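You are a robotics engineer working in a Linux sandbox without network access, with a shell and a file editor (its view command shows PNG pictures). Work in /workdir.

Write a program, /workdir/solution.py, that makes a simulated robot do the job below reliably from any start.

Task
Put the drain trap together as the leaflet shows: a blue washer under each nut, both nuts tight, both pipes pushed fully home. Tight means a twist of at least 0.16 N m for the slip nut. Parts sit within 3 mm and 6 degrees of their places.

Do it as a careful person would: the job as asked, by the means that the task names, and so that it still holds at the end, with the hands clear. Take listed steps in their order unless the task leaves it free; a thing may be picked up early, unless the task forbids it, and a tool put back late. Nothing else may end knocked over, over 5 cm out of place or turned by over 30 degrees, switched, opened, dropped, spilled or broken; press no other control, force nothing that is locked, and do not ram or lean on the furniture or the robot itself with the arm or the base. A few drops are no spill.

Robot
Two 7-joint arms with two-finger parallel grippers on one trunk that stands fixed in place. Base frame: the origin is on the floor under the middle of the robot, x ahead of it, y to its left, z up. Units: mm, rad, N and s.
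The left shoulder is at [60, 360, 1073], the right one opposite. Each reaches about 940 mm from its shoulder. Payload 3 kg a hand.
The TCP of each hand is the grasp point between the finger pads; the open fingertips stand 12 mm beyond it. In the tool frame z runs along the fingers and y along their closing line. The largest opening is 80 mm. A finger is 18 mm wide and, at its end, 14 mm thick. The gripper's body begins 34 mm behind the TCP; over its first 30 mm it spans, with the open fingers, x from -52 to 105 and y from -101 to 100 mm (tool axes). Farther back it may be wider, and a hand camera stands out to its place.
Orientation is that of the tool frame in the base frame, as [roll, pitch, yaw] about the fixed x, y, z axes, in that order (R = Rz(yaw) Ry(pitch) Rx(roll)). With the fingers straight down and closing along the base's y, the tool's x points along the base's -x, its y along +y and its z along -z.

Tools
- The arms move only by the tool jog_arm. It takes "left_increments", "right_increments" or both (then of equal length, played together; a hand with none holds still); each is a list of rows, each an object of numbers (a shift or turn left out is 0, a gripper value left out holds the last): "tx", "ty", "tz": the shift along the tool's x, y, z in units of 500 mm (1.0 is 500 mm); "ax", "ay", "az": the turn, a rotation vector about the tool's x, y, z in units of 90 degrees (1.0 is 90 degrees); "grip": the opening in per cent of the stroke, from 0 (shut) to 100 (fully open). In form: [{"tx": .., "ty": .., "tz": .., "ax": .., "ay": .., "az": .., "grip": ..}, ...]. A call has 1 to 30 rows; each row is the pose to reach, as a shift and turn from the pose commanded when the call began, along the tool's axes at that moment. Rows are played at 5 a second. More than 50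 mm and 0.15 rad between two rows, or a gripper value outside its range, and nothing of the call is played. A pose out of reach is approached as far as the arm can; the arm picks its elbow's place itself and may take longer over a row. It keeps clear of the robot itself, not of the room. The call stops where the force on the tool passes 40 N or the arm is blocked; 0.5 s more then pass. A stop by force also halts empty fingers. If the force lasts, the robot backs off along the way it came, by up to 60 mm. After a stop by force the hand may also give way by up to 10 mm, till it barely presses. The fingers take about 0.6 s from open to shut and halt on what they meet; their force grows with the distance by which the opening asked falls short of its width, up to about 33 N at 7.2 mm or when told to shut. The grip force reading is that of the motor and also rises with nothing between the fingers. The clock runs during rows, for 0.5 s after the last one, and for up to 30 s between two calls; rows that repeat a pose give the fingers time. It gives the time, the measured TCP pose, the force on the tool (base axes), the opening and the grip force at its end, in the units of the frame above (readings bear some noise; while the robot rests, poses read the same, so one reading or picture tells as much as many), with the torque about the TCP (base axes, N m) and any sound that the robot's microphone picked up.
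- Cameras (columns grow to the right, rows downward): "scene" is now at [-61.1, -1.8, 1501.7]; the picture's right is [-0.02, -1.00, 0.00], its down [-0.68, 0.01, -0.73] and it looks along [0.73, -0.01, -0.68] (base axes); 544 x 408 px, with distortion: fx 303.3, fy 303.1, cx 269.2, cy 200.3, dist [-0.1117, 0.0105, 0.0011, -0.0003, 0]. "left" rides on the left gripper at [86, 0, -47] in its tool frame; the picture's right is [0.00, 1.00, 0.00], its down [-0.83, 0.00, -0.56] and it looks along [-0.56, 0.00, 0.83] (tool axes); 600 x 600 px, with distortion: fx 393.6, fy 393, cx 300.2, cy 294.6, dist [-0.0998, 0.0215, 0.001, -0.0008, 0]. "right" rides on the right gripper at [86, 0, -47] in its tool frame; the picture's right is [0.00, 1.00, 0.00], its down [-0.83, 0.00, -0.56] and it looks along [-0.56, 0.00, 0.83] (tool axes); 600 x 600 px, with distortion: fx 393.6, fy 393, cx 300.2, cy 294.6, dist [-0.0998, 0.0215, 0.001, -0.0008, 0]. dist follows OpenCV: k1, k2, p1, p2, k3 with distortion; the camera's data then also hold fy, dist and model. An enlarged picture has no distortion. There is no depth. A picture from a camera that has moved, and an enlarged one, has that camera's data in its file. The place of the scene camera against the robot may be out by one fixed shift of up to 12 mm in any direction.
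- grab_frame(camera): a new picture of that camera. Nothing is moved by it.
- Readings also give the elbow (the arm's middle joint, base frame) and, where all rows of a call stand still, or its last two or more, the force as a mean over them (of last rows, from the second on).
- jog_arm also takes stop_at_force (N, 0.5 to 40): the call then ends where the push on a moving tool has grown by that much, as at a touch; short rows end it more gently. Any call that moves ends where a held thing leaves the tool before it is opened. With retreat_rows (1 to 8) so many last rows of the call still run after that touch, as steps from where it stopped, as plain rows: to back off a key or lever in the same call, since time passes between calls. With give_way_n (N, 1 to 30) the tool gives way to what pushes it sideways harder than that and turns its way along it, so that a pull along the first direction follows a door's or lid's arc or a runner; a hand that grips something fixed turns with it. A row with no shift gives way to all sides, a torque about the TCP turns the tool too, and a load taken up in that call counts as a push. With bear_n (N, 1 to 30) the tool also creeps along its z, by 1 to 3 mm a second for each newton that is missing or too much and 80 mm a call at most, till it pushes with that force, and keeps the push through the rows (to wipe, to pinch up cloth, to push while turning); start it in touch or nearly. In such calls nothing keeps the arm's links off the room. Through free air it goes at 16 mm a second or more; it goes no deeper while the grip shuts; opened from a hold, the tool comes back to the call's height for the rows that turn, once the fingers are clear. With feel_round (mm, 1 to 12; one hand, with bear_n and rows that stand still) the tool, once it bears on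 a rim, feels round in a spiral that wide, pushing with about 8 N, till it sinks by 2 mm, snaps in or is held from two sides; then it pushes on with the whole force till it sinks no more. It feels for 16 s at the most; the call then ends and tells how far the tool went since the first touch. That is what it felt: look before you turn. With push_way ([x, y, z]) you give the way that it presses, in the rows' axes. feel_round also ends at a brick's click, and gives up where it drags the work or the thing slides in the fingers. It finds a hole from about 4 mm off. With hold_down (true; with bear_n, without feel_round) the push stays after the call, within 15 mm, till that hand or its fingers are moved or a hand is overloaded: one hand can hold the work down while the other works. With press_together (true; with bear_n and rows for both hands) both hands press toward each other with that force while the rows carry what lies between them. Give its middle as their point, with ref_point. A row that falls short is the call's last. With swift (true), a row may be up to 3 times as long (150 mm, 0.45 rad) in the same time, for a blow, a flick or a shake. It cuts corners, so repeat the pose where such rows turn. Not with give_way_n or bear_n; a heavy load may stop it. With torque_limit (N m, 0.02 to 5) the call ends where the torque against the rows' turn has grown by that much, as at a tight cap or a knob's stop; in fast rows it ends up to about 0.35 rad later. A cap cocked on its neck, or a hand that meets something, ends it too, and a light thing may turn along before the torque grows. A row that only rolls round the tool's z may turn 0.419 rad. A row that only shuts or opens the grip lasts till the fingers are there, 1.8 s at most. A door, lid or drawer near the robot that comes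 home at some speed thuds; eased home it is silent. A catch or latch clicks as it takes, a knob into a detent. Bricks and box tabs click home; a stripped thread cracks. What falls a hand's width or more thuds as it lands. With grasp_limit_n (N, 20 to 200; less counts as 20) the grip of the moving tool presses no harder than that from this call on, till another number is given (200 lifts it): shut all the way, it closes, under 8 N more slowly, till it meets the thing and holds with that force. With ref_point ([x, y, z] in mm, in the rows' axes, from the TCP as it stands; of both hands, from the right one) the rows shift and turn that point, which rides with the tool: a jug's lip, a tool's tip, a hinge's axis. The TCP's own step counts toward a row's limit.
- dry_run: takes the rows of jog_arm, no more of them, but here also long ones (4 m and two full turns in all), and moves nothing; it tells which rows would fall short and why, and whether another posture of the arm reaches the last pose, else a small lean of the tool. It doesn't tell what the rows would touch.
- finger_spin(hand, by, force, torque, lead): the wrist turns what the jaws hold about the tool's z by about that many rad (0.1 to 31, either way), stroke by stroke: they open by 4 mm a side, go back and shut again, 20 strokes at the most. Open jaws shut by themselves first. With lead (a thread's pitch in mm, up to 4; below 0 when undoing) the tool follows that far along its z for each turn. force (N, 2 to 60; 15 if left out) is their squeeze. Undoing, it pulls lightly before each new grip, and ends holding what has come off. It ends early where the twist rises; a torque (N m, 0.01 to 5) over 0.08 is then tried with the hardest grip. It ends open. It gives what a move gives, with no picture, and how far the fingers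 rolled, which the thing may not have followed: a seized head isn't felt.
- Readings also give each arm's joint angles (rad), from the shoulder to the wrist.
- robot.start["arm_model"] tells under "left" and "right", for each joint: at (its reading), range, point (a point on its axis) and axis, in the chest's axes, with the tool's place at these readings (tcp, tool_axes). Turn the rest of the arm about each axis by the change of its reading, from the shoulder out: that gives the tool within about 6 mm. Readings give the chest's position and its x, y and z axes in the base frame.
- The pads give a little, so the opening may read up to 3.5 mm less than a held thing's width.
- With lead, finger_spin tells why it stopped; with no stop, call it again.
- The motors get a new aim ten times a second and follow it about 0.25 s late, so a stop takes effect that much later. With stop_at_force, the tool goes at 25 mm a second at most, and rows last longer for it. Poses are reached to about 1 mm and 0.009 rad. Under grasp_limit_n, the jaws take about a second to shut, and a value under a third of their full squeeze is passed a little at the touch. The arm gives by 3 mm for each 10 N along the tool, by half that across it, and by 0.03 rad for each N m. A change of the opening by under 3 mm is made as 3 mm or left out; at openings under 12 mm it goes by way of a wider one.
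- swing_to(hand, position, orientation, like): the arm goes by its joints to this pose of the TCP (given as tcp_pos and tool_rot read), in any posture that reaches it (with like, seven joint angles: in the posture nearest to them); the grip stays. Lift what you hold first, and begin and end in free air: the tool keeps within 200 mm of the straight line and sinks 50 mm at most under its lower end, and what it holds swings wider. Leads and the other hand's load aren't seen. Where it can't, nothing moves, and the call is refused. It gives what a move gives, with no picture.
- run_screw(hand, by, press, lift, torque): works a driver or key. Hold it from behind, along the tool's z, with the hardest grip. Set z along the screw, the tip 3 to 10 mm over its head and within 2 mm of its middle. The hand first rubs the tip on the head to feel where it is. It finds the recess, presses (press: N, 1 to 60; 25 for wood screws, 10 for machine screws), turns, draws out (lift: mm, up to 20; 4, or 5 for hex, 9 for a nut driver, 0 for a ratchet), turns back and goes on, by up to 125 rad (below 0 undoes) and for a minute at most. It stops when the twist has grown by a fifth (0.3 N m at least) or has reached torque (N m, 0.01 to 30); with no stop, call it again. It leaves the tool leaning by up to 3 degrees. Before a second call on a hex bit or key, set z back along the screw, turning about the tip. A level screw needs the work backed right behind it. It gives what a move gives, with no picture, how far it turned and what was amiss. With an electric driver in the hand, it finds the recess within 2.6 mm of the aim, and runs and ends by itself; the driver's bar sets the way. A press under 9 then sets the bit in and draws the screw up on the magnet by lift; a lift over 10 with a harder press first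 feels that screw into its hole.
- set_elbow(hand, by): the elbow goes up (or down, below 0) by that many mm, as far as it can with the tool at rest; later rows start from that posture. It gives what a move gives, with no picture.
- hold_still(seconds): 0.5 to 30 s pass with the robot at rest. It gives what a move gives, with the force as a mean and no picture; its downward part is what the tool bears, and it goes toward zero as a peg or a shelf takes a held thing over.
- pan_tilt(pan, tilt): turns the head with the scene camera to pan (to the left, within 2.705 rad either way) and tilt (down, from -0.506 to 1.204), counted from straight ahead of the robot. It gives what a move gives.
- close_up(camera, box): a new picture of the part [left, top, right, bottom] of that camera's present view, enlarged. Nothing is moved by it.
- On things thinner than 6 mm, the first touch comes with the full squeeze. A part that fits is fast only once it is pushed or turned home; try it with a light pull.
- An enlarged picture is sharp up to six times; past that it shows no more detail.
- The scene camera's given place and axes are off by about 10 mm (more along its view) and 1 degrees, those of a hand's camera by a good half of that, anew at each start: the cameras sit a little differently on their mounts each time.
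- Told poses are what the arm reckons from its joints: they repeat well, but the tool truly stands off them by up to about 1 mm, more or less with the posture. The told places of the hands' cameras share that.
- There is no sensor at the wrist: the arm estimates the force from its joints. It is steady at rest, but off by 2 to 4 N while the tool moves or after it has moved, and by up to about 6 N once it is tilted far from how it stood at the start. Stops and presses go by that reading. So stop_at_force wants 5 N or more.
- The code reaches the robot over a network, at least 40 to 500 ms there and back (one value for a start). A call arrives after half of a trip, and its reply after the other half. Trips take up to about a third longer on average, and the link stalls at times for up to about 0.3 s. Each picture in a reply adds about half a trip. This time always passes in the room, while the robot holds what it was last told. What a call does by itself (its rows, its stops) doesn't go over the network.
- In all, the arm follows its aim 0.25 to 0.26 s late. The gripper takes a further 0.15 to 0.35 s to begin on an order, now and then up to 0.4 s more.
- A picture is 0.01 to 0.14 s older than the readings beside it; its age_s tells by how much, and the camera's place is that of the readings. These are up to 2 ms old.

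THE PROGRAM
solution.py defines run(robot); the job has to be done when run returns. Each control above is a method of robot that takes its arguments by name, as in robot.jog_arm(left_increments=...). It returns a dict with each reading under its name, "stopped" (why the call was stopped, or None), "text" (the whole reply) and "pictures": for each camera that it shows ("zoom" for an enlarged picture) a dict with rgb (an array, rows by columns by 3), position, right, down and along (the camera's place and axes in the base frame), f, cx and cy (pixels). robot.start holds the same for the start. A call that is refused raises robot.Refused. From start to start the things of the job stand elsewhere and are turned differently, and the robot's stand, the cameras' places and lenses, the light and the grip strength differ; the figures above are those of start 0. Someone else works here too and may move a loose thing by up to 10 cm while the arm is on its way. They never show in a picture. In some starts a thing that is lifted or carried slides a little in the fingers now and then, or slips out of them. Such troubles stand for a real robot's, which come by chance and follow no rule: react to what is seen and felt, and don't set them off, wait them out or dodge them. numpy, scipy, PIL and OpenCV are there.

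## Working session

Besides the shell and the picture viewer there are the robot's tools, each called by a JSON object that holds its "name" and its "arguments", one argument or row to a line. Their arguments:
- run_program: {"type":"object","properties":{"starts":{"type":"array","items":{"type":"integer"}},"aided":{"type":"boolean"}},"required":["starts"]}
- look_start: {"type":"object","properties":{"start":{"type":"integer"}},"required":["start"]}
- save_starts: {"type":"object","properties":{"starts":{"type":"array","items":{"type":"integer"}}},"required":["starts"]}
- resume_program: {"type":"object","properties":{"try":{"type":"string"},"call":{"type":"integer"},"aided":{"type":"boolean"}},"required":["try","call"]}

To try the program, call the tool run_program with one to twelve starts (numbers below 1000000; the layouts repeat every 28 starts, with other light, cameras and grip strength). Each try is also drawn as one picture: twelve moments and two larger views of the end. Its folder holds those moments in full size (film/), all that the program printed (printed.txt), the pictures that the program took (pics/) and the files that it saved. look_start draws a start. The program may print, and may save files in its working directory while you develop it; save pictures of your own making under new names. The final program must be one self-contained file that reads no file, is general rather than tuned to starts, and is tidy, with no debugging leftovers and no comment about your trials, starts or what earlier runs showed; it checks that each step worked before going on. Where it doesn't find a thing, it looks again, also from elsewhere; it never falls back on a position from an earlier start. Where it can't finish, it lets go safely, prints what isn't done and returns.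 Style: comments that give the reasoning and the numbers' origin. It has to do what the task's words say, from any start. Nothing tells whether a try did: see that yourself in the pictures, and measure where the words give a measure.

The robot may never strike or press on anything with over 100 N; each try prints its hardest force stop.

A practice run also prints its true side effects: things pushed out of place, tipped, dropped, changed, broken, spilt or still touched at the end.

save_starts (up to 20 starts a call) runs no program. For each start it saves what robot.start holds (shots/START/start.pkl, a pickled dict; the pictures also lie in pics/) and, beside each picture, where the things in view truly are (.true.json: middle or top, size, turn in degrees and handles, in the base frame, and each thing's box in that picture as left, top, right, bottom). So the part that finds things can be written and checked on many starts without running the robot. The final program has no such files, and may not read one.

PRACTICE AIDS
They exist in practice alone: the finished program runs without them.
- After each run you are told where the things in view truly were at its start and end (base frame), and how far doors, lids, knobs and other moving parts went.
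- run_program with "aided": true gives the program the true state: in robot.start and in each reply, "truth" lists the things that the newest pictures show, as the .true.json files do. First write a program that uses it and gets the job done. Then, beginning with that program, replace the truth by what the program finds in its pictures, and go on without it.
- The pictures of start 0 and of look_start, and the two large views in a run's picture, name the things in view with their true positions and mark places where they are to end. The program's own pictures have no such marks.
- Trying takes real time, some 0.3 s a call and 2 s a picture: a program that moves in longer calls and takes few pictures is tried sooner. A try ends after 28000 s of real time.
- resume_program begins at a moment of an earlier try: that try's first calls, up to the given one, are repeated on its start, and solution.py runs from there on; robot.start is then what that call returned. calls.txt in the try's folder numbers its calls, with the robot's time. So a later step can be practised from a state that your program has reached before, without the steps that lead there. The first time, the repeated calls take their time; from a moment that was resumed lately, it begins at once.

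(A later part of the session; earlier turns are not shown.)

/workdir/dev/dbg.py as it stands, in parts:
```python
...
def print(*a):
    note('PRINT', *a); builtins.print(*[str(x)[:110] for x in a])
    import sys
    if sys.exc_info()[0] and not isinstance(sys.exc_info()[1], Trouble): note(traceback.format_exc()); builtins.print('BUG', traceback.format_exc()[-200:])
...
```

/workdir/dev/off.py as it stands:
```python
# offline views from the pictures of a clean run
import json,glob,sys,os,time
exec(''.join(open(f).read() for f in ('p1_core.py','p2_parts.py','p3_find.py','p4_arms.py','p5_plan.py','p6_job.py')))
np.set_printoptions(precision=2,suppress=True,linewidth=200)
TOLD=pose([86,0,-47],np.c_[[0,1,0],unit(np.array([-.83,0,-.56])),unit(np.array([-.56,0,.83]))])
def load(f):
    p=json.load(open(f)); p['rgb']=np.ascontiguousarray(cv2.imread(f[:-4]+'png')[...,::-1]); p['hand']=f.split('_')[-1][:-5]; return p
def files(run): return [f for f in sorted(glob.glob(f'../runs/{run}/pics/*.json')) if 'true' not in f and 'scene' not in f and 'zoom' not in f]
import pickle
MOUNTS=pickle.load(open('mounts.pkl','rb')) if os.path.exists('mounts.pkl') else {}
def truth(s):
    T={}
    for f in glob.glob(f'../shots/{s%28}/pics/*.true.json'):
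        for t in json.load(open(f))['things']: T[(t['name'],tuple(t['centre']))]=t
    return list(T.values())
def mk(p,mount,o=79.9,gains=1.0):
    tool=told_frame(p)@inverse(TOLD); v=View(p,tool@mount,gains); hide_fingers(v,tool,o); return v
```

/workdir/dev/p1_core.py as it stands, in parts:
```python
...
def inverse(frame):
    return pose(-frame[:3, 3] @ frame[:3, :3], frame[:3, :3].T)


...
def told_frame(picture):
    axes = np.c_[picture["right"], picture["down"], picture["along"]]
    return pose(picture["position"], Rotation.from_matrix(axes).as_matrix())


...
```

{"name": "run_program", "arguments": {
  "starts": [137,138,139,140,141,142,143,144,145,146,147,148]
}}

```text
start 137: the program ran to its end; ended at 655 s after 271 calls; force stops 0; side effects: none; picture: runs/046_start137/film.png
truly, at the start (base frame, mm): slip washer middle [668.0, 125.0, 770.0], turned -90.0 degrees; slip washer middle [668.0, -95.0, 770.0], turned -90.0 degrees; flanged tailpiece middle [853.0, 239.0, 812.0], turned -35.0 degrees; outlet elbow middle [813.0, -185.0, 815.0], turned -90.0 degrees; flange washer middle [601.0, 161.0, 764.0], turned -55.0 degrees; slip nut middle [637.0, 37.0, 768.0], turned 58.0 degrees; slip nut middle [725.0, -190.0, 768.0], turned -4.0 degrees; trap bend middle [793.0, 15.0, 832.0], turned -90.0 degrees; trap board middle [743.0, 15.0, 789.0], turned -90.0 degrees
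truly, at the end (base frame, mm): slip washer middle [794.0, 60.0, 907.0], turned -91.0 degrees; slip washer middle [793.0, -30.0, 877.0], turned -93.0 degrees; flanged tailpiece middle [794.0, 61.0, 930.0], turned -49.0 degrees; outlet elbow middle [793.0, -71.0, 902.0], turned -90.0 degrees; flange washer middle [793.0, 61.0, 982.0], turned -53.0 degrees; slip nut middle [793.0, 60.0, 905.0], turned 50.0 degrees; slip nut middle [793.0, -30.0, 875.0], turned 24.0 degrees
the slip nut is no longer where it was seen
The trap is together.

start 138: the program ran to its end; ended at 642 s after 257 calls; force stops 0; side effects: none; picture: runs/046_start138/film.png
truly, at the start (base frame, mm): slip washer middle [668.0, 125.0, 770.0], turned -90.0 degrees; slip washer middle [668.0, -95.0, 770.0], turned -90.0 degrees; flanged tailpiece middle [734.0, 133.0, 812.0], turned 25.0 degrees; outlet elbow middle [813.0, -185.0, 815.0], turned -90.0 degrees; flange washer middle [613.0, -28.0, 764.0], turned -10.0 degrees; slip nut middle [583.0, 91.0, 764.0], turned 153.0 degrees; slip nut middle [678.0, -195.0, 768.0], turned -90.0 degrees
truly, at the end (base frame, mm): slip washer middle [793.0, 61.0, 907.0], turned -70.0 degrees; slip washer middle [793.0, -30.0, 877.0], turned -90.0 degrees; flanged tailpiece middle [794.0, 60.0, 930.0], turned 21.0 degrees; outlet elbow middle [793.0, -70.0, 902.0], turned -90.0 degrees; flange washer middle [794.0, 60.0, 982.0], turned 6.0 degrees; slip nut middle [793.0, 60.0, 905.0], turned -121.0 degrees; slip nut middle [793.0, -30.0, 875.0], turned -65.0 degrees
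The trap is together.

start 139: the program ran to its end; ended at 593 s after 262 calls; force stops 0; side effects: none; picture: runs/046_start139/film.png
truly, at the start (base frame, mm): slip washer middle [668.0, 175.0, 770.0], turned -90.0 degrees; slip washer middle [668.0, -45.0, 770.0], turned -90.0 degrees; flanged tailpiece middle [737.0, 293.0, 812.0], turned 0.0 degrees; outlet elbow middle [813.0, -135.0, 815.0], turned -90.0 degrees; flange washer middle [877.0, 25.0, 764.0], turned -15.0 degrees; slip nut middle [619.0, 285.0, 768.0], turned 78.0 degrees; slip nut middle [722.0, -122.0, 768.0], turned 81.0 degrees
truly, at the end (base frame, mm): slip washer middle [794.0, 110.0, 907.0], turned -76.0 degrees; slip washer middle [793.0, 20.0, 877.0], turned -103.0 degrees; flanged tailpiece middle [794.0, 110.0, 930.0], turned -15.0 degrees; outlet elbow middle [793.0, -20.0, 902.0], turned -90.0 degrees; flange washer middle [794.0, 110.0, 982.0], turned -23.0 degrees; slip nut middle [793.0, 20.0, 875.0], turned 30.0 degrees; slip nut middle [793.0, 110.0, 905.0], turned 78.0 degrees
The trap is together.

start 140: the program ran to its end; ended at 565 s after 257 calls; force stops 0; side effects: none; picture: runs/046_start140/film.png
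truly, at the start (base frame, mm): slip washer middle [668.0, 125.0, 770.0], turned -90.0 degrees; slip washer middle [668.0, -95.0, 770.0], turned -90.0 degrees; flanged tailpiece middle [844.0, 198.0, 812.0], turned -80.0 degrees; outlet elbow middle [813.0, -185.0, 815.0], turned -90.0 degrees; flange washer middle [607.0, 224.0, 764.0], turned 95.0 degrees; slip nut middle [678.0, 225.0, 768.0], turned -90.0 degrees; slip nut middle [738.0, -182.0, 768.0], turned -122.0 degrees; trap bend middle [793.0, 15.0, 832.0], turned -90.0 degrees; trap board middle [743.0, 15.0, 789.0], turned -90.0 degrees
truly, at the end (base frame, mm): slip washer middle [793.0, 61.0, 907.0], turned -85.0 degrees; slip washer middle [793.0, -30.0, 877.0], turned -87.0 degrees; flanged tailpiece middle [793.0, 60.0, 930.0], turned -84.0 degrees; outlet elbow middle [793.0, -70.0, 902.0], turned -90.0 degrees; flange washer middle [793.0, 60.0, 982.0], turned 89.0 degrees; slip nut middle [793.0, 60.0, 905.0], turned -94.0 degrees; slip nut middle [793.0, -30.0, 875.0], turned -81.0 degrees
The trap is together.

start 141: the program ran to its end; ended at 643 s after 260 calls; force stops 0; side effects: none; picture: runs/046_start141/film.png
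truly, at the start (base frame, mm): slip washer middle [668.0, 175.0, 770.0], turned -90.0 degrees; slip washer middle [668.0, -45.0, 770.0], turned -90.0 degrees; flanged tailpiece middle [743.0, 225.0, 812.0], turned 0.0 degrees; outlet elbow middle [813.0, -135.0, 815.0], turned -90.0 degrees; slip nut middle [694.0, 107.0, 768.0], turned 93.0 degrees; slip nut middle [715.0, -160.0, 768.0], turned 34.0 degrees; trap bend middle [793.0, 65.0, 832.0], turned -90.0 degrees
truly, at the end (base frame, mm): slip washer middle [793.0, 110.0, 907.0], turned -86.0 degrees; slip washer middle [793.0, 19.0, 877.0], turned -106.0 degrees; flanged tailpiece middle [793.0, 109.0, 930.0], turned -6.0 degrees; outlet elbow middle [792.0, -20.0, 902.0], turned -91.0 degrees; flange washer middle [793.0, 108.0, 982.0], turned 177.0 degrees; slip nut middle [793.0, 20.0, 875.0], turned 34.0 degrees; slip nut middle [793.0, 110.0, 905.0], turned 47.0 degrees
The trap is together.

start 142: the program ran to its end; ended at 648 s after 278 calls; force stops 0; side effects: none; picture: runs/046_start142/film.png
truly, at the start (base frame, mm): slip washer middle [668.0, 175.0, 770.0], turned -90.0 degrees; slip washer middle [668.0, -45.0, 770.0], turned -90.0 degrees; flanged tailpiece middle [839.0, 209.0, 812.0], turned 70.0 degrees; outlet elbow middle [813.0, -135.0, 815.0], turned -90.0 degrees; slip nut middle [624.0, 244.0, 768.0], turned 82.0 degrees; slip nut middle [737.0, -113.0, 768.0], turned -88.0 degrees
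truly, at the end (base frame, mm): slip washer middle [793.0, 20.0, 877.0], turned -124.0 degrees; slip washer middle [793.0, 110.0, 907.0], turned -82.0 degrees; flanged tailpiece middle [793.0, 111.0, 930.0], turned 106.0 degrees; outlet elbow middle [793.0, -21.0, 902.0], turned -90.0 degrees; flange washer middle [793.0, 110.0, 982.0], turned -4.0 degrees; slip nut middle [793.0, 20.0, 875.0], turned 91.0 degrees; slip nut middle [793.0, 110.0, 905.0], turned -110.0 degrees
the slip nut is no longer where it was seen
The trap is together.

start 143: the program ran to its end; ended at 616 s after 276 calls; force stops 0; side effects: none; picture: runs/046_start143/film.png
truly, at the start (base frame, mm): slip washer middle [668.0, 125.0, 770.0], turned -90.0 degrees; slip washer middle [668.0, -95.0, 770.0], turned -90.0 degrees; flanged tailpiece middle [829.0, 264.0, 812.0], turned -7.0 degrees; outlet elbow middle [813.0, -185.0, 815.0], turned -90.0 degrees; flange washer middle [600.0, 47.0, 764.0], turned -31.0 degrees; slip nut middle [678.0, 225.0, 768.0], turned -90.0 degrees; slip nut middle [701.0, -187.0, 768.0], turned -77.0 degrees; trap bend middle [793.0, 15.0, 832.0], turned -90.0 degrees; trap board middle [743.0, 15.0, 789.0], turned -90.0 degrees
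truly, at the end (base frame, mm): slip washer middle [793.0, 60.0, 907.0], turned -100.0 degrees; slip washer middle [793.0, -30.0, 877.0], turned -90.0 degrees; flanged tailpiece middle [793.0, 61.0, 930.0], turned -17.0 degrees; outlet elbow middle [793.0, -70.0, 902.0], turned -91.0 degrees; flange washer middle [793.0, 61.0, 982.0], turned -25.0 degrees; slip nut middle [793.0, 60.0, 905.0], turned -97.0 degrees; slip nut middle [793.0, -30.0, 875.0], turned -54.0 degrees
the left hand did not get through: stopped in row 5 (left hand): the held thing left the tool; the commanded pose is now the measured one
The trap is together.

start 144: the program ran to its end; ended at 515 s after 236 calls; force stops 0; side effects: none; picture: runs/046_start144/film.png
truly, at the start (base frame, mm): slip washer middle [668.0, 225.0, 770.0], turned -90.0 degrees; slip washer middle [668.0, 5.0, 770.0], turned -90.0 degrees; flanged tailpiece middle [779.0, 346.0, 812.0], turned 169.0 degrees; outlet elbow middle [813.0, -85.0, 815.0], turned -90.0 degrees; flange washer middle [602.0, 62.0, 764.0], turned 162.0 degrees; slip nut middle [631.0, 297.0, 768.0], turned 105.0 degrees; slip nut middle [735.0, -14.0, 768.0], turned -89.0 degrees
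truly, at the end (base frame, mm): slip washer middle [793.0, 160.0, 907.0], turned -87.0 degrees; slip washer middle [794.0, 70.0, 877.0], turned -105.0 degrees; flanged tailpiece middle [793.0, 160.0, 930.0], turned 147.0 degrees; outlet elbow middle [794.0, 30.0, 902.0], turned -90.0 degrees; flange washer middle [793.0, 160.0, 982.0], turned -180.0 degrees; slip nut middle [793.0, 70.0, 875.0], turned 63.0 degrees; slip nut middle [793.0, 160.0, 905.0], turned -115.0 degrees; steel brush cup middle [853.0, -510.0, 782.0], turned 0.0 degrees
The trap is together.

start 145: the program ran to its end; ended at 960 s after 443 calls; force stops 0; side effects: none; picture: runs/046_start145/film.png
truly, at the start (base frame, mm): slip washer middle [668.0, 175.0, 770.0], turned -90.0 degrees; slip washer middle [668.0, -45.0, 770.0], turned -90.0 degrees; flanged tailpiece middle [748.0, 211.0, 812.0], turned 96.0 degrees; outlet elbow middle [813.0, -135.0, 815.0], turned -90.0 degrees; flange washer middle [684.0, 74.0, 764.0], turned -147.0 degrees; slip nut middle [583.0, 166.0, 764.0], turned 111.0 degrees; slip nut middle [701.0, -142.0, 768.0], turned -81.0 degrees; trap bend middle [793.0, 65.0, 832.0], turned -90.0 degrees
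truly, at the end (base frame, mm): slip washer middle [793.0, 19.0, 877.0], turned -126.0 degrees; slip washer middle [793.0, 110.0, 907.0], turned -80.0 degrees; flanged tailpiece middle [793.0, 110.0, 930.0], turned 82.0 degrees; outlet elbow middle [793.0, -21.0, 902.0], turned -90.0 degrees; flange washer middle [744.0, 99.0, 772.0], turned -166.0 degrees; slip nut middle [793.0, 110.0, 905.0], turned 35.0 degrees; slip nut middle [793.0, 20.0, 875.0], turned -67.0 degrees
the left hand did not get through: stopped in row 10 (left hand): the held thing left the tool; the commanded pose is now the measured one
the red washer had to be fetched with the tailpiece
the red washer had to be fetched with the tailpiece
the red washer had to be fetched with the tailpiece
the red washer had to be fetched with the tailpiece
the red washer had to be fetched with the tailpiece
the red washer had to be fetched with the tailpiece
the red washer had to be fetched with the tailpiece
the red washer had to be fetched with the tailpiece
the red washer had to be fetched with the tailpiece
Giving up: 10 attempts failed
Not done: fit the red washer at the high mouth
Not done: align the outlet elbow at the low mouth

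start 146: the program ran to its end; ended at 691 s after 297 calls; force stops 1, the hardest at 51 N; side effects: none; picture: runs/046_start146/film.png
truly, at the start (base frame, mm): slip washer middle [668.0, 25.0, 770.0], turned -90.0 degrees; slip washer middle [668.0, -195.0, 770.0], turned -90.0 degrees; flanged tailpiece middle [767.0, 212.0, 794.0], turned 89.0 degrees; outlet elbow middle [813.0, -285.0, 815.0], turned -90.0 degrees; flange washer middle [885.0, -260.0, 764.0], turned -25.0 degrees; slip nut middle [582.0, -108.0, 763.0], turned -107.0 degrees; slip nut middle [742.0, -299.0, 768.0], turned -23.0 degrees; trap bend middle [793.0, -85.0, 832.0], turned -90.0 degrees; trap board middle [743.0, -85.0, 789.0], turned -90.0 degrees
truly, at the end (base frame, mm): flanged tailpiece middle [792.0, -40.0, 930.0], turned 67.0 degrees; outlet elbow middle [793.0, -170.0, 902.0], turned -90.0 degrees; flange washer middle [792.0, -40.0, 982.0], turned -9.0 degrees; slip nut middle [793.0, -130.0, 875.0], turned -58.0 degrees; slip nut middle [793.0, -40.0, 905.0], turned 1.0 degrees
the fingers met something beside the red washer
the right hand did not get through: stopped in row 19 (right hand): the force on the tool passed its limit at 51 N (the readings are from after the stop); the commanded pose is now the measured one
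the elbow is not seen in its mouth
the right hand fell short of its aim
The trap is together.

start 147: the program ran to its end; ended at 667 s after 270 calls; force stops 0; side effects: none; picture: runs/046_start147/film.png
truly, at the start (base frame, mm): slip washer middle [668.0, 175.0, 770.0], turned -90.0 degrees; slip washer middle [668.0, -45.0, 770.0], turned -90.0 degrees; flanged tailpiece middle [852.0, 272.0, 812.0], turned 83.0 degrees; outlet elbow middle [813.0, -135.0, 815.0], turned -90.0 degrees; flange washer middle [580.0, 140.0, 755.0], turned 79.0 degrees; slip nut middle [678.0, 275.0, 768.0], turned -90.0 degrees; slip nut middle [689.0, 29.0, 768.0], turned 169.0 degrees; trap bend middle [793.0, 65.0, 832.0], turned -90.0 degrees; trap board middle [743.0, 65.0, 789.0], turned -90.0 degrees
truly, at the end (base frame, mm): slip washer middle [793.0, 20.0, 877.0], turned -119.0 degrees; slip washer middle [793.0, 110.0, 907.0], turned -135.0 degrees; flanged tailpiece middle [793.0, 111.0, 930.0], turned 69.0 degrees; outlet elbow middle [793.0, -21.0, 902.0], turned -90.0 degrees; flange washer middle [794.0, 111.0, 982.0], turned -29.0 degrees; slip nut middle [793.0, 20.0, 875.0], turned -135.0 degrees; slip nut middle [793.0, 110.0, 905.0], turned 172.0 degrees
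the slip nut has slid to the fingertips
The trap is together.

start 148: the program ran to its end; ended at 525 s after 236 calls; force stops 0; side effects: none; picture: runs/046_start148/film.png
truly, at the start (base frame, mm): slip washer middle [668.0, 225.0, 770.0], turned -90.0 degrees; slip washer middle [668.0, 5.0, 770.0], turned -90.0 degrees; flanged tailpiece middle [755.0, 314.0, 812.0], turned 119.0 degrees; outlet elbow middle [813.0, -85.0, 815.0], turned -90.0 degrees; flange washer middle [654.0, 82.0, 764.0], turned -123.0 degrees; slip nut middle [582.0, 251.0, 763.0], turned 68.0 degrees; slip nut middle [745.0, -87.0, 768.0], turned 75.0 degrees; trap bend middle [793.0, 115.0, 832.0], turned -90.0 degrees; trap board middle [743.0, 115.0, 789.0], turned -90.0 degrees
truly, at the end (base frame, mm): slip washer middle [792.0, 71.0, 877.0], turned -115.0 degrees; slip washer middle [793.0, 161.0, 907.0], turned -89.0 degrees; flanged tailpiece middle [793.0, 161.0, 930.0], turned 101.0 degrees; outlet elbow middle [792.0, 30.0, 902.0], turned -91.0 degrees; flange washer middle [793.0, 161.0, 982.0], turned -121.0 degrees; slip nut middle [793.0, 161.0, 905.0], turned 68.0 degrees; slip nut middle [793.0, 71.0, 875.0], turned 105.0 degrees; steel brush cup middle [853.0, -510.0, 782.0], turned 0.0 degrees
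The trap is together.
```

```bash
cd /workdir/dev; cat pics.py; cat trail.py; ls ../runs/046_start145/pics | grep png | sed -n 48,75p | tr '\n' ' '; echo; ls ../runs/046_start146/pics | grep png | tail -32 | tr '\n' ' '; echo; tail -62 ../runs/046_start146/calls.txt | cut -c1-170
```

```text
import sys,glob,cv2,numpy as np
cols,size=int(sys.argv[1]),int(sys.argv[2]); ims=[]
for a in sys.argv[3:]:
    if '_' in a: run=a; continue
    im=cv2.resize(cv2.imread(glob.glob(f'../runs/{run}/pics/{int(a):03d}_*.png')[0])[::-1,::-1],(size,size),interpolation=cv2.INTER_AREA)
    cv2.putText(im,run[9:]+':'+a,(4,14),0,.5,(0,255,255),1); ims.append(im)
while len(ims)%cols: ims.append(0*ims[0])
cv2.imwrite('../pics/m.png',np.vstack([np.hstack(ims[i:i+cols]) for i in range(0,len(ims),cols)]))
import sys,glob,json,os
for run in sys.argv[1:]:
    out=[]
    for f in sorted(glob.glob(f'../runs/{run}/pics/*.json'))[3:]:
        p=json.load(open(f))['position']; b=os.path.basename(f); out.append('%d%s(%d,%d,%d)'%(int(b[:3]),b[4],*[round(x/10) for x in p]))
    print(run,' '.join(out))
233_left.png 235_left.png 240_left.png 245_right.png 247_right.png 251_right.png 254_right.png 256_right.png 258_right.png 264_right.png 268_left.png 270_left.png 274_left.png 281_left.png 283_right.png 285_right.png 287_left.png 292_left.png 294_left.png 298_left.png 301_left.png 303_left.png 305_left.png 311_left.png 314_left.png 316_left.png 320_left.png 323_left.png 
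222_left.png 227_left.png 232_right.png 234_right.png 238_right.png 242_right.png 247_right.png 250_right.png 252_right.png 254_right.png 260_right.png 263_right.png 265_right.png 271_right.png 273_left.png 275_left.png 277_right.png 286_right.png 288_left.png 290_left.png 292_right.png 297_right.png 299_right.png 303_right.png 306_right.png 308_right.png 310_right.png 315_right.png 318_right.png 322_right.png 328_right.png 336_right.png 
236 546.0 s jog_arm
237 546.0 s grab_frame
238 549.4 s jog_arm
239 549.4 s grab_frame
240 567.5 s jog_arm
241 567.6 s dry_run
242 572.3 s jog_arm
243 573.5 s jog_arm
244 575.1 s jog_arm
245 579.1 s jog_arm
246 580.1 s jog_arm
247 580.1 s grab_frame
248 583.6 s jog_arm
249 583.7 s grab_frame
250 587.0 s jog_arm
251 587.1 s grab_frame
252 590.4 s jog_arm
253 590.5 s grab_frame
254 610.3 s jog_arm
255 610.4 s dry_run
256 615.7 s jog_arm
257 615.8 s grab_frame
258 617.5 s jog_arm
259 617.6 s grab_frame
260 619.3 s jog_arm
261 620.5 s jog_arm
262 622.1 s jog_arm
263 622.1 s grab_frame
264 624.9 s dry_run
265 629.0 s jog_arm
266 629.1 s grab_frame
267 631.5 s jog_arm
268 631.5 s grab_frame
269 633.9 s jog_arm
270 633.9 s grab_frame
271 636.0 s jog_arm
272 638.7 s jog_arm
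273 639.9 s jog_arm
274 641.4 s jog_arm
275 641.5 s grab_frame
276 646.0 s jog_arm
277 646.0 s grab_frame
278 649.4 s jog_arm
279 651.0 s jog_arm
280 654.1 s jog_arm
281 654.2 s grab_frame
282 657.7 s jog_arm
283 658.6 s jog_arm
284 659.8 s jog_arm
285 661.4 s jog_arm
286 664.9 s jog_arm
287 664.9 s grab_frame
288 668.4 s jog_arm
289 670.2 s jog_arm
290 672.1 s jog_arm
291 677.7 s jog_arm
292 678.9 s jog_arm
293 680.2 s jog_arm
294 680.3 s grab_frame
295 683.7 s jog_arm
296 685.0 s jog_arm
297 690.9 s jog_arm
```

```bash
cd /workdir/dev; python3 trail.py 046_start146 | tr ' ' '\n' | tail -12 | tr '\n' ' '; python3 pics.py 3 500 046_start146 315 318 322 328 336 046_start145 281; ls ../runs/046_start146/film
```

```text
292r(73,-45,115) 297r(79,-31,85) 299r(79,-31,82) 303r(79,-31,85) 306r(70,-7,107) 308r(70,-7,105) 310r(70,-7,103) 315r(70,-7,107) 318r(79,-29,101) 322r(86,-27,101) 328r(92,-24,98) 336r(75,-29,99) 00_0s.png
01_64s.png
02_91s.png
03_125s.png
04_155s.png
05_192s.png
06_229s.png
07_289s.png
08_362s.png
09_456s.png
10_568s.png
11_691s.png
```

View /workdir/pics/m.png

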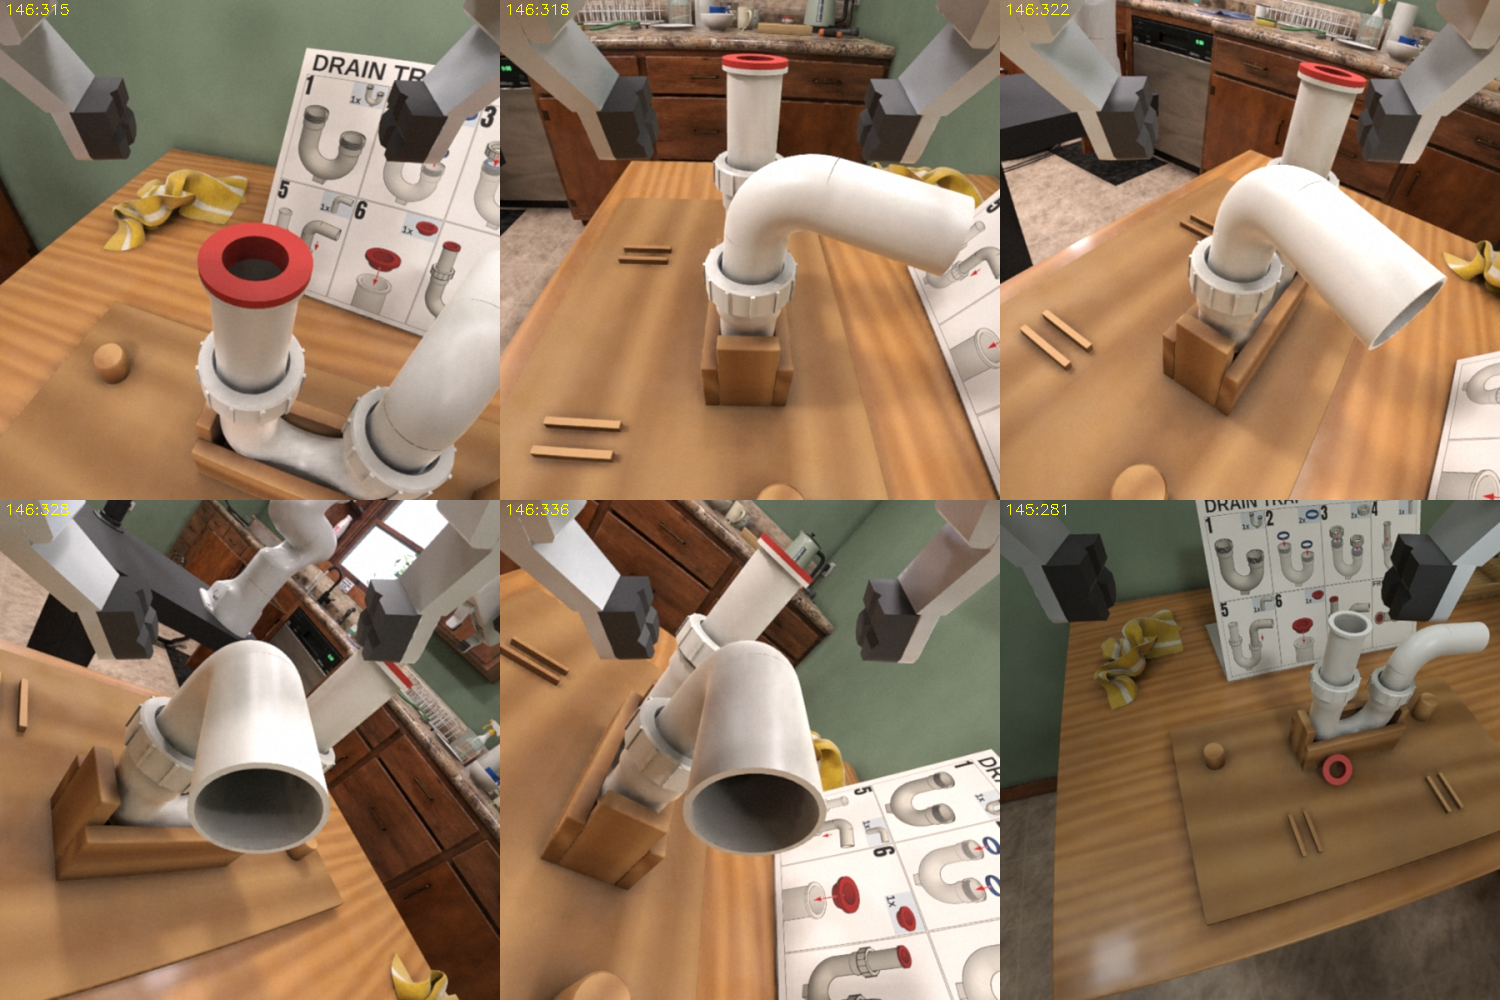

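```bash
cd /workdir/dev; python3 - <<'E'
exec(open('off.py').read())
for f in files('046_start146')[-24:-8]:
    p=load(f); t=told_frame(p)@inverse(TOLD); print(f[-14:],t[:3,3],'z',t[:3,2],'x',t[:3,0])
E
sed -n 218,241p ../runs/046_start146/calls.txt | tr '\n' ';'; python3 pics.py 3 500 046_start146 260 263 265 271 277 297
```

```text
252_right.json [ 792.11 -189.65 1005.44] z [-0.    0.26 -0.97] x [-0.   -0.97 -0.26]
254_right.json [ 792.23 -189.85  989.64] z [-0.    0.26 -0.97] x [-0.   -0.97 -0.26]
260_right.json [ 791.8  -190.46  994.9 ] z [ 0.    0.26 -0.97] x [-0.   -0.97 -0.26]
263_right.json [ 882.27 -302.16  827.67] z [ 0.26  0.01 -0.97] x [-0.97 -0.03 -0.26]
265_right.json [ 883.63 -303.16  802.19] z [ 0.26  0.01 -0.96] x [-0.96 -0.03 -0.26]
271_right.json [ 622.03 -283.57 1138.57] z [ 0.  0. -1.] x [-0.97 -0.26 -0.  ]
/273_left.json [ 623.32  115.87 1138.44] z [ 0.  0. -1.] x [-0.97  0.26 -0.  ]
/275_left.json [ 765.24  204.9  1099.73] z [ 0.  0. -1.] x [-0.34  0.94  0.  ]
277_right.json [ 761.58 -374.18 1099.09] z [ 0.    0.01 -1.  ] x [-0.34 -0.94 -0.01]
286_right.json [ 622.31 -283.52 1138.35] z [-0.  0. -1.] x [-0.97 -0.26 -0.  ]
/288_left.json [ 622.77  115.84 1139.03] z [ 0.01 -0.   -1.  ] x [-0.96  0.26 -0.01]
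/290_left.json [ 764.97  204.48 1099.27] z [ 0. -0. -1.] x [-0.34  0.94 -0.  ]
292_right.json [ 760.83 -373.78 1098.56] z [-0.  0. -1.] x [-0.34 -0.94 -0.  ]
297_right.json [ 881.96 -302.49  828.67] z [ 0.26  0.01 -0.97] x [-0.96 -0.04 -0.26]
299_right.json [ 882.06 -302.71  797.53] z [ 0.26  0.01 -0.97] x [-0.96 -0.04 -0.26]
303_right.json [ 882.45 -302.38  827.83] z [ 0.26  0.01 -0.97] x [-0.96 -0.04 -0.26]
218 507.4 s grab_frame;219 509.8 s jog_arm;220 515.6 s jog_arm;221 516.8 s jog_arm;222 518.4 s jog_arm;223 518.4 s grab_frame;224 521.6 s dry_run;225 528.4 s jog_arm;226 528.5 s grab_frame;227 530.0 s jog_arm;228 530.1 s grab_frame;229 531.8 s jog_arm;230 533.0 s jog_arm;231 534.5 s jog_arm;232 539.0 s jog_arm;233 539.1 s grab_frame;234 542.6 s jog_arm;235 542.7 s grab_frame;236 546.0 s jog_arm;237 546.0 s grab_frame;238 549.4 s jog_arm;239 549.4 s grab_frame;240 567.5 s jog_arm;241 567.6 s dry_run;
```

View /workdir/pics/m.png

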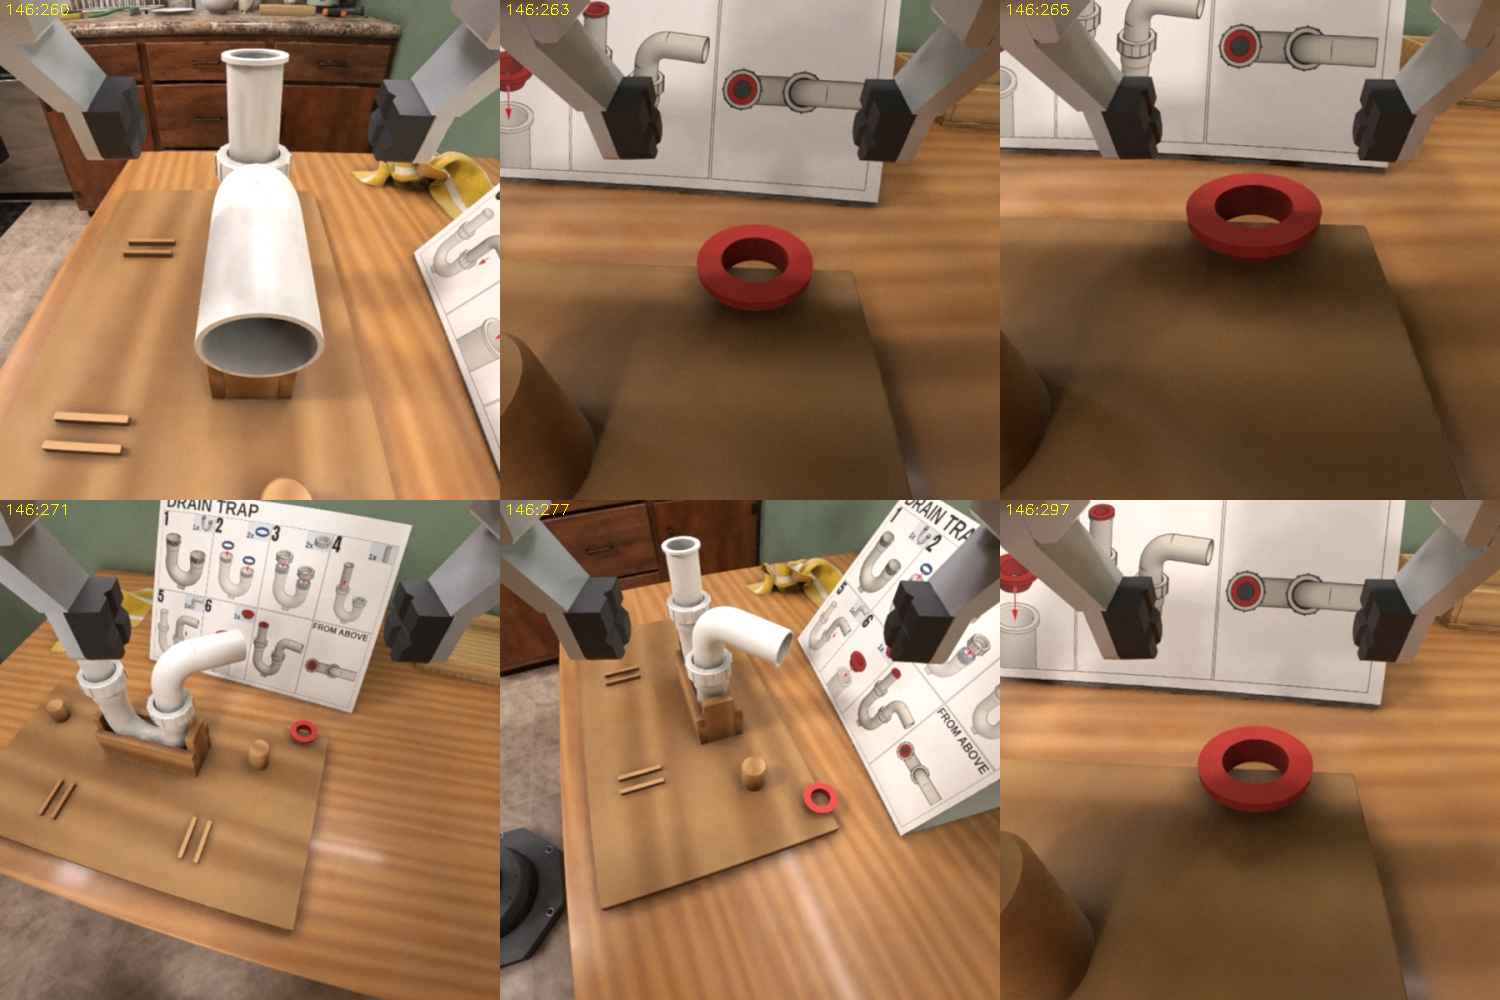

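```bash
cd /workdir; ls; cmp solution.py dev/clean_v4.py && echo same; wc -l dev/p*.py
```

```text
__pycache__
dev
dev_021
mont.py
pics
runs
shots
solution.py
start0
tab.py
tab.txt
tab2.py
same
   333 dev/p1_core.py
   158 dev/p2_parts.py
   271 dev/p3_find.py
   186 dev/p4_arms.py
   402 dev/p5_plan.py
   657 dev/p6_job.py
    14 dev/picks.py
     8 dev/pics.py
  2029 total
```

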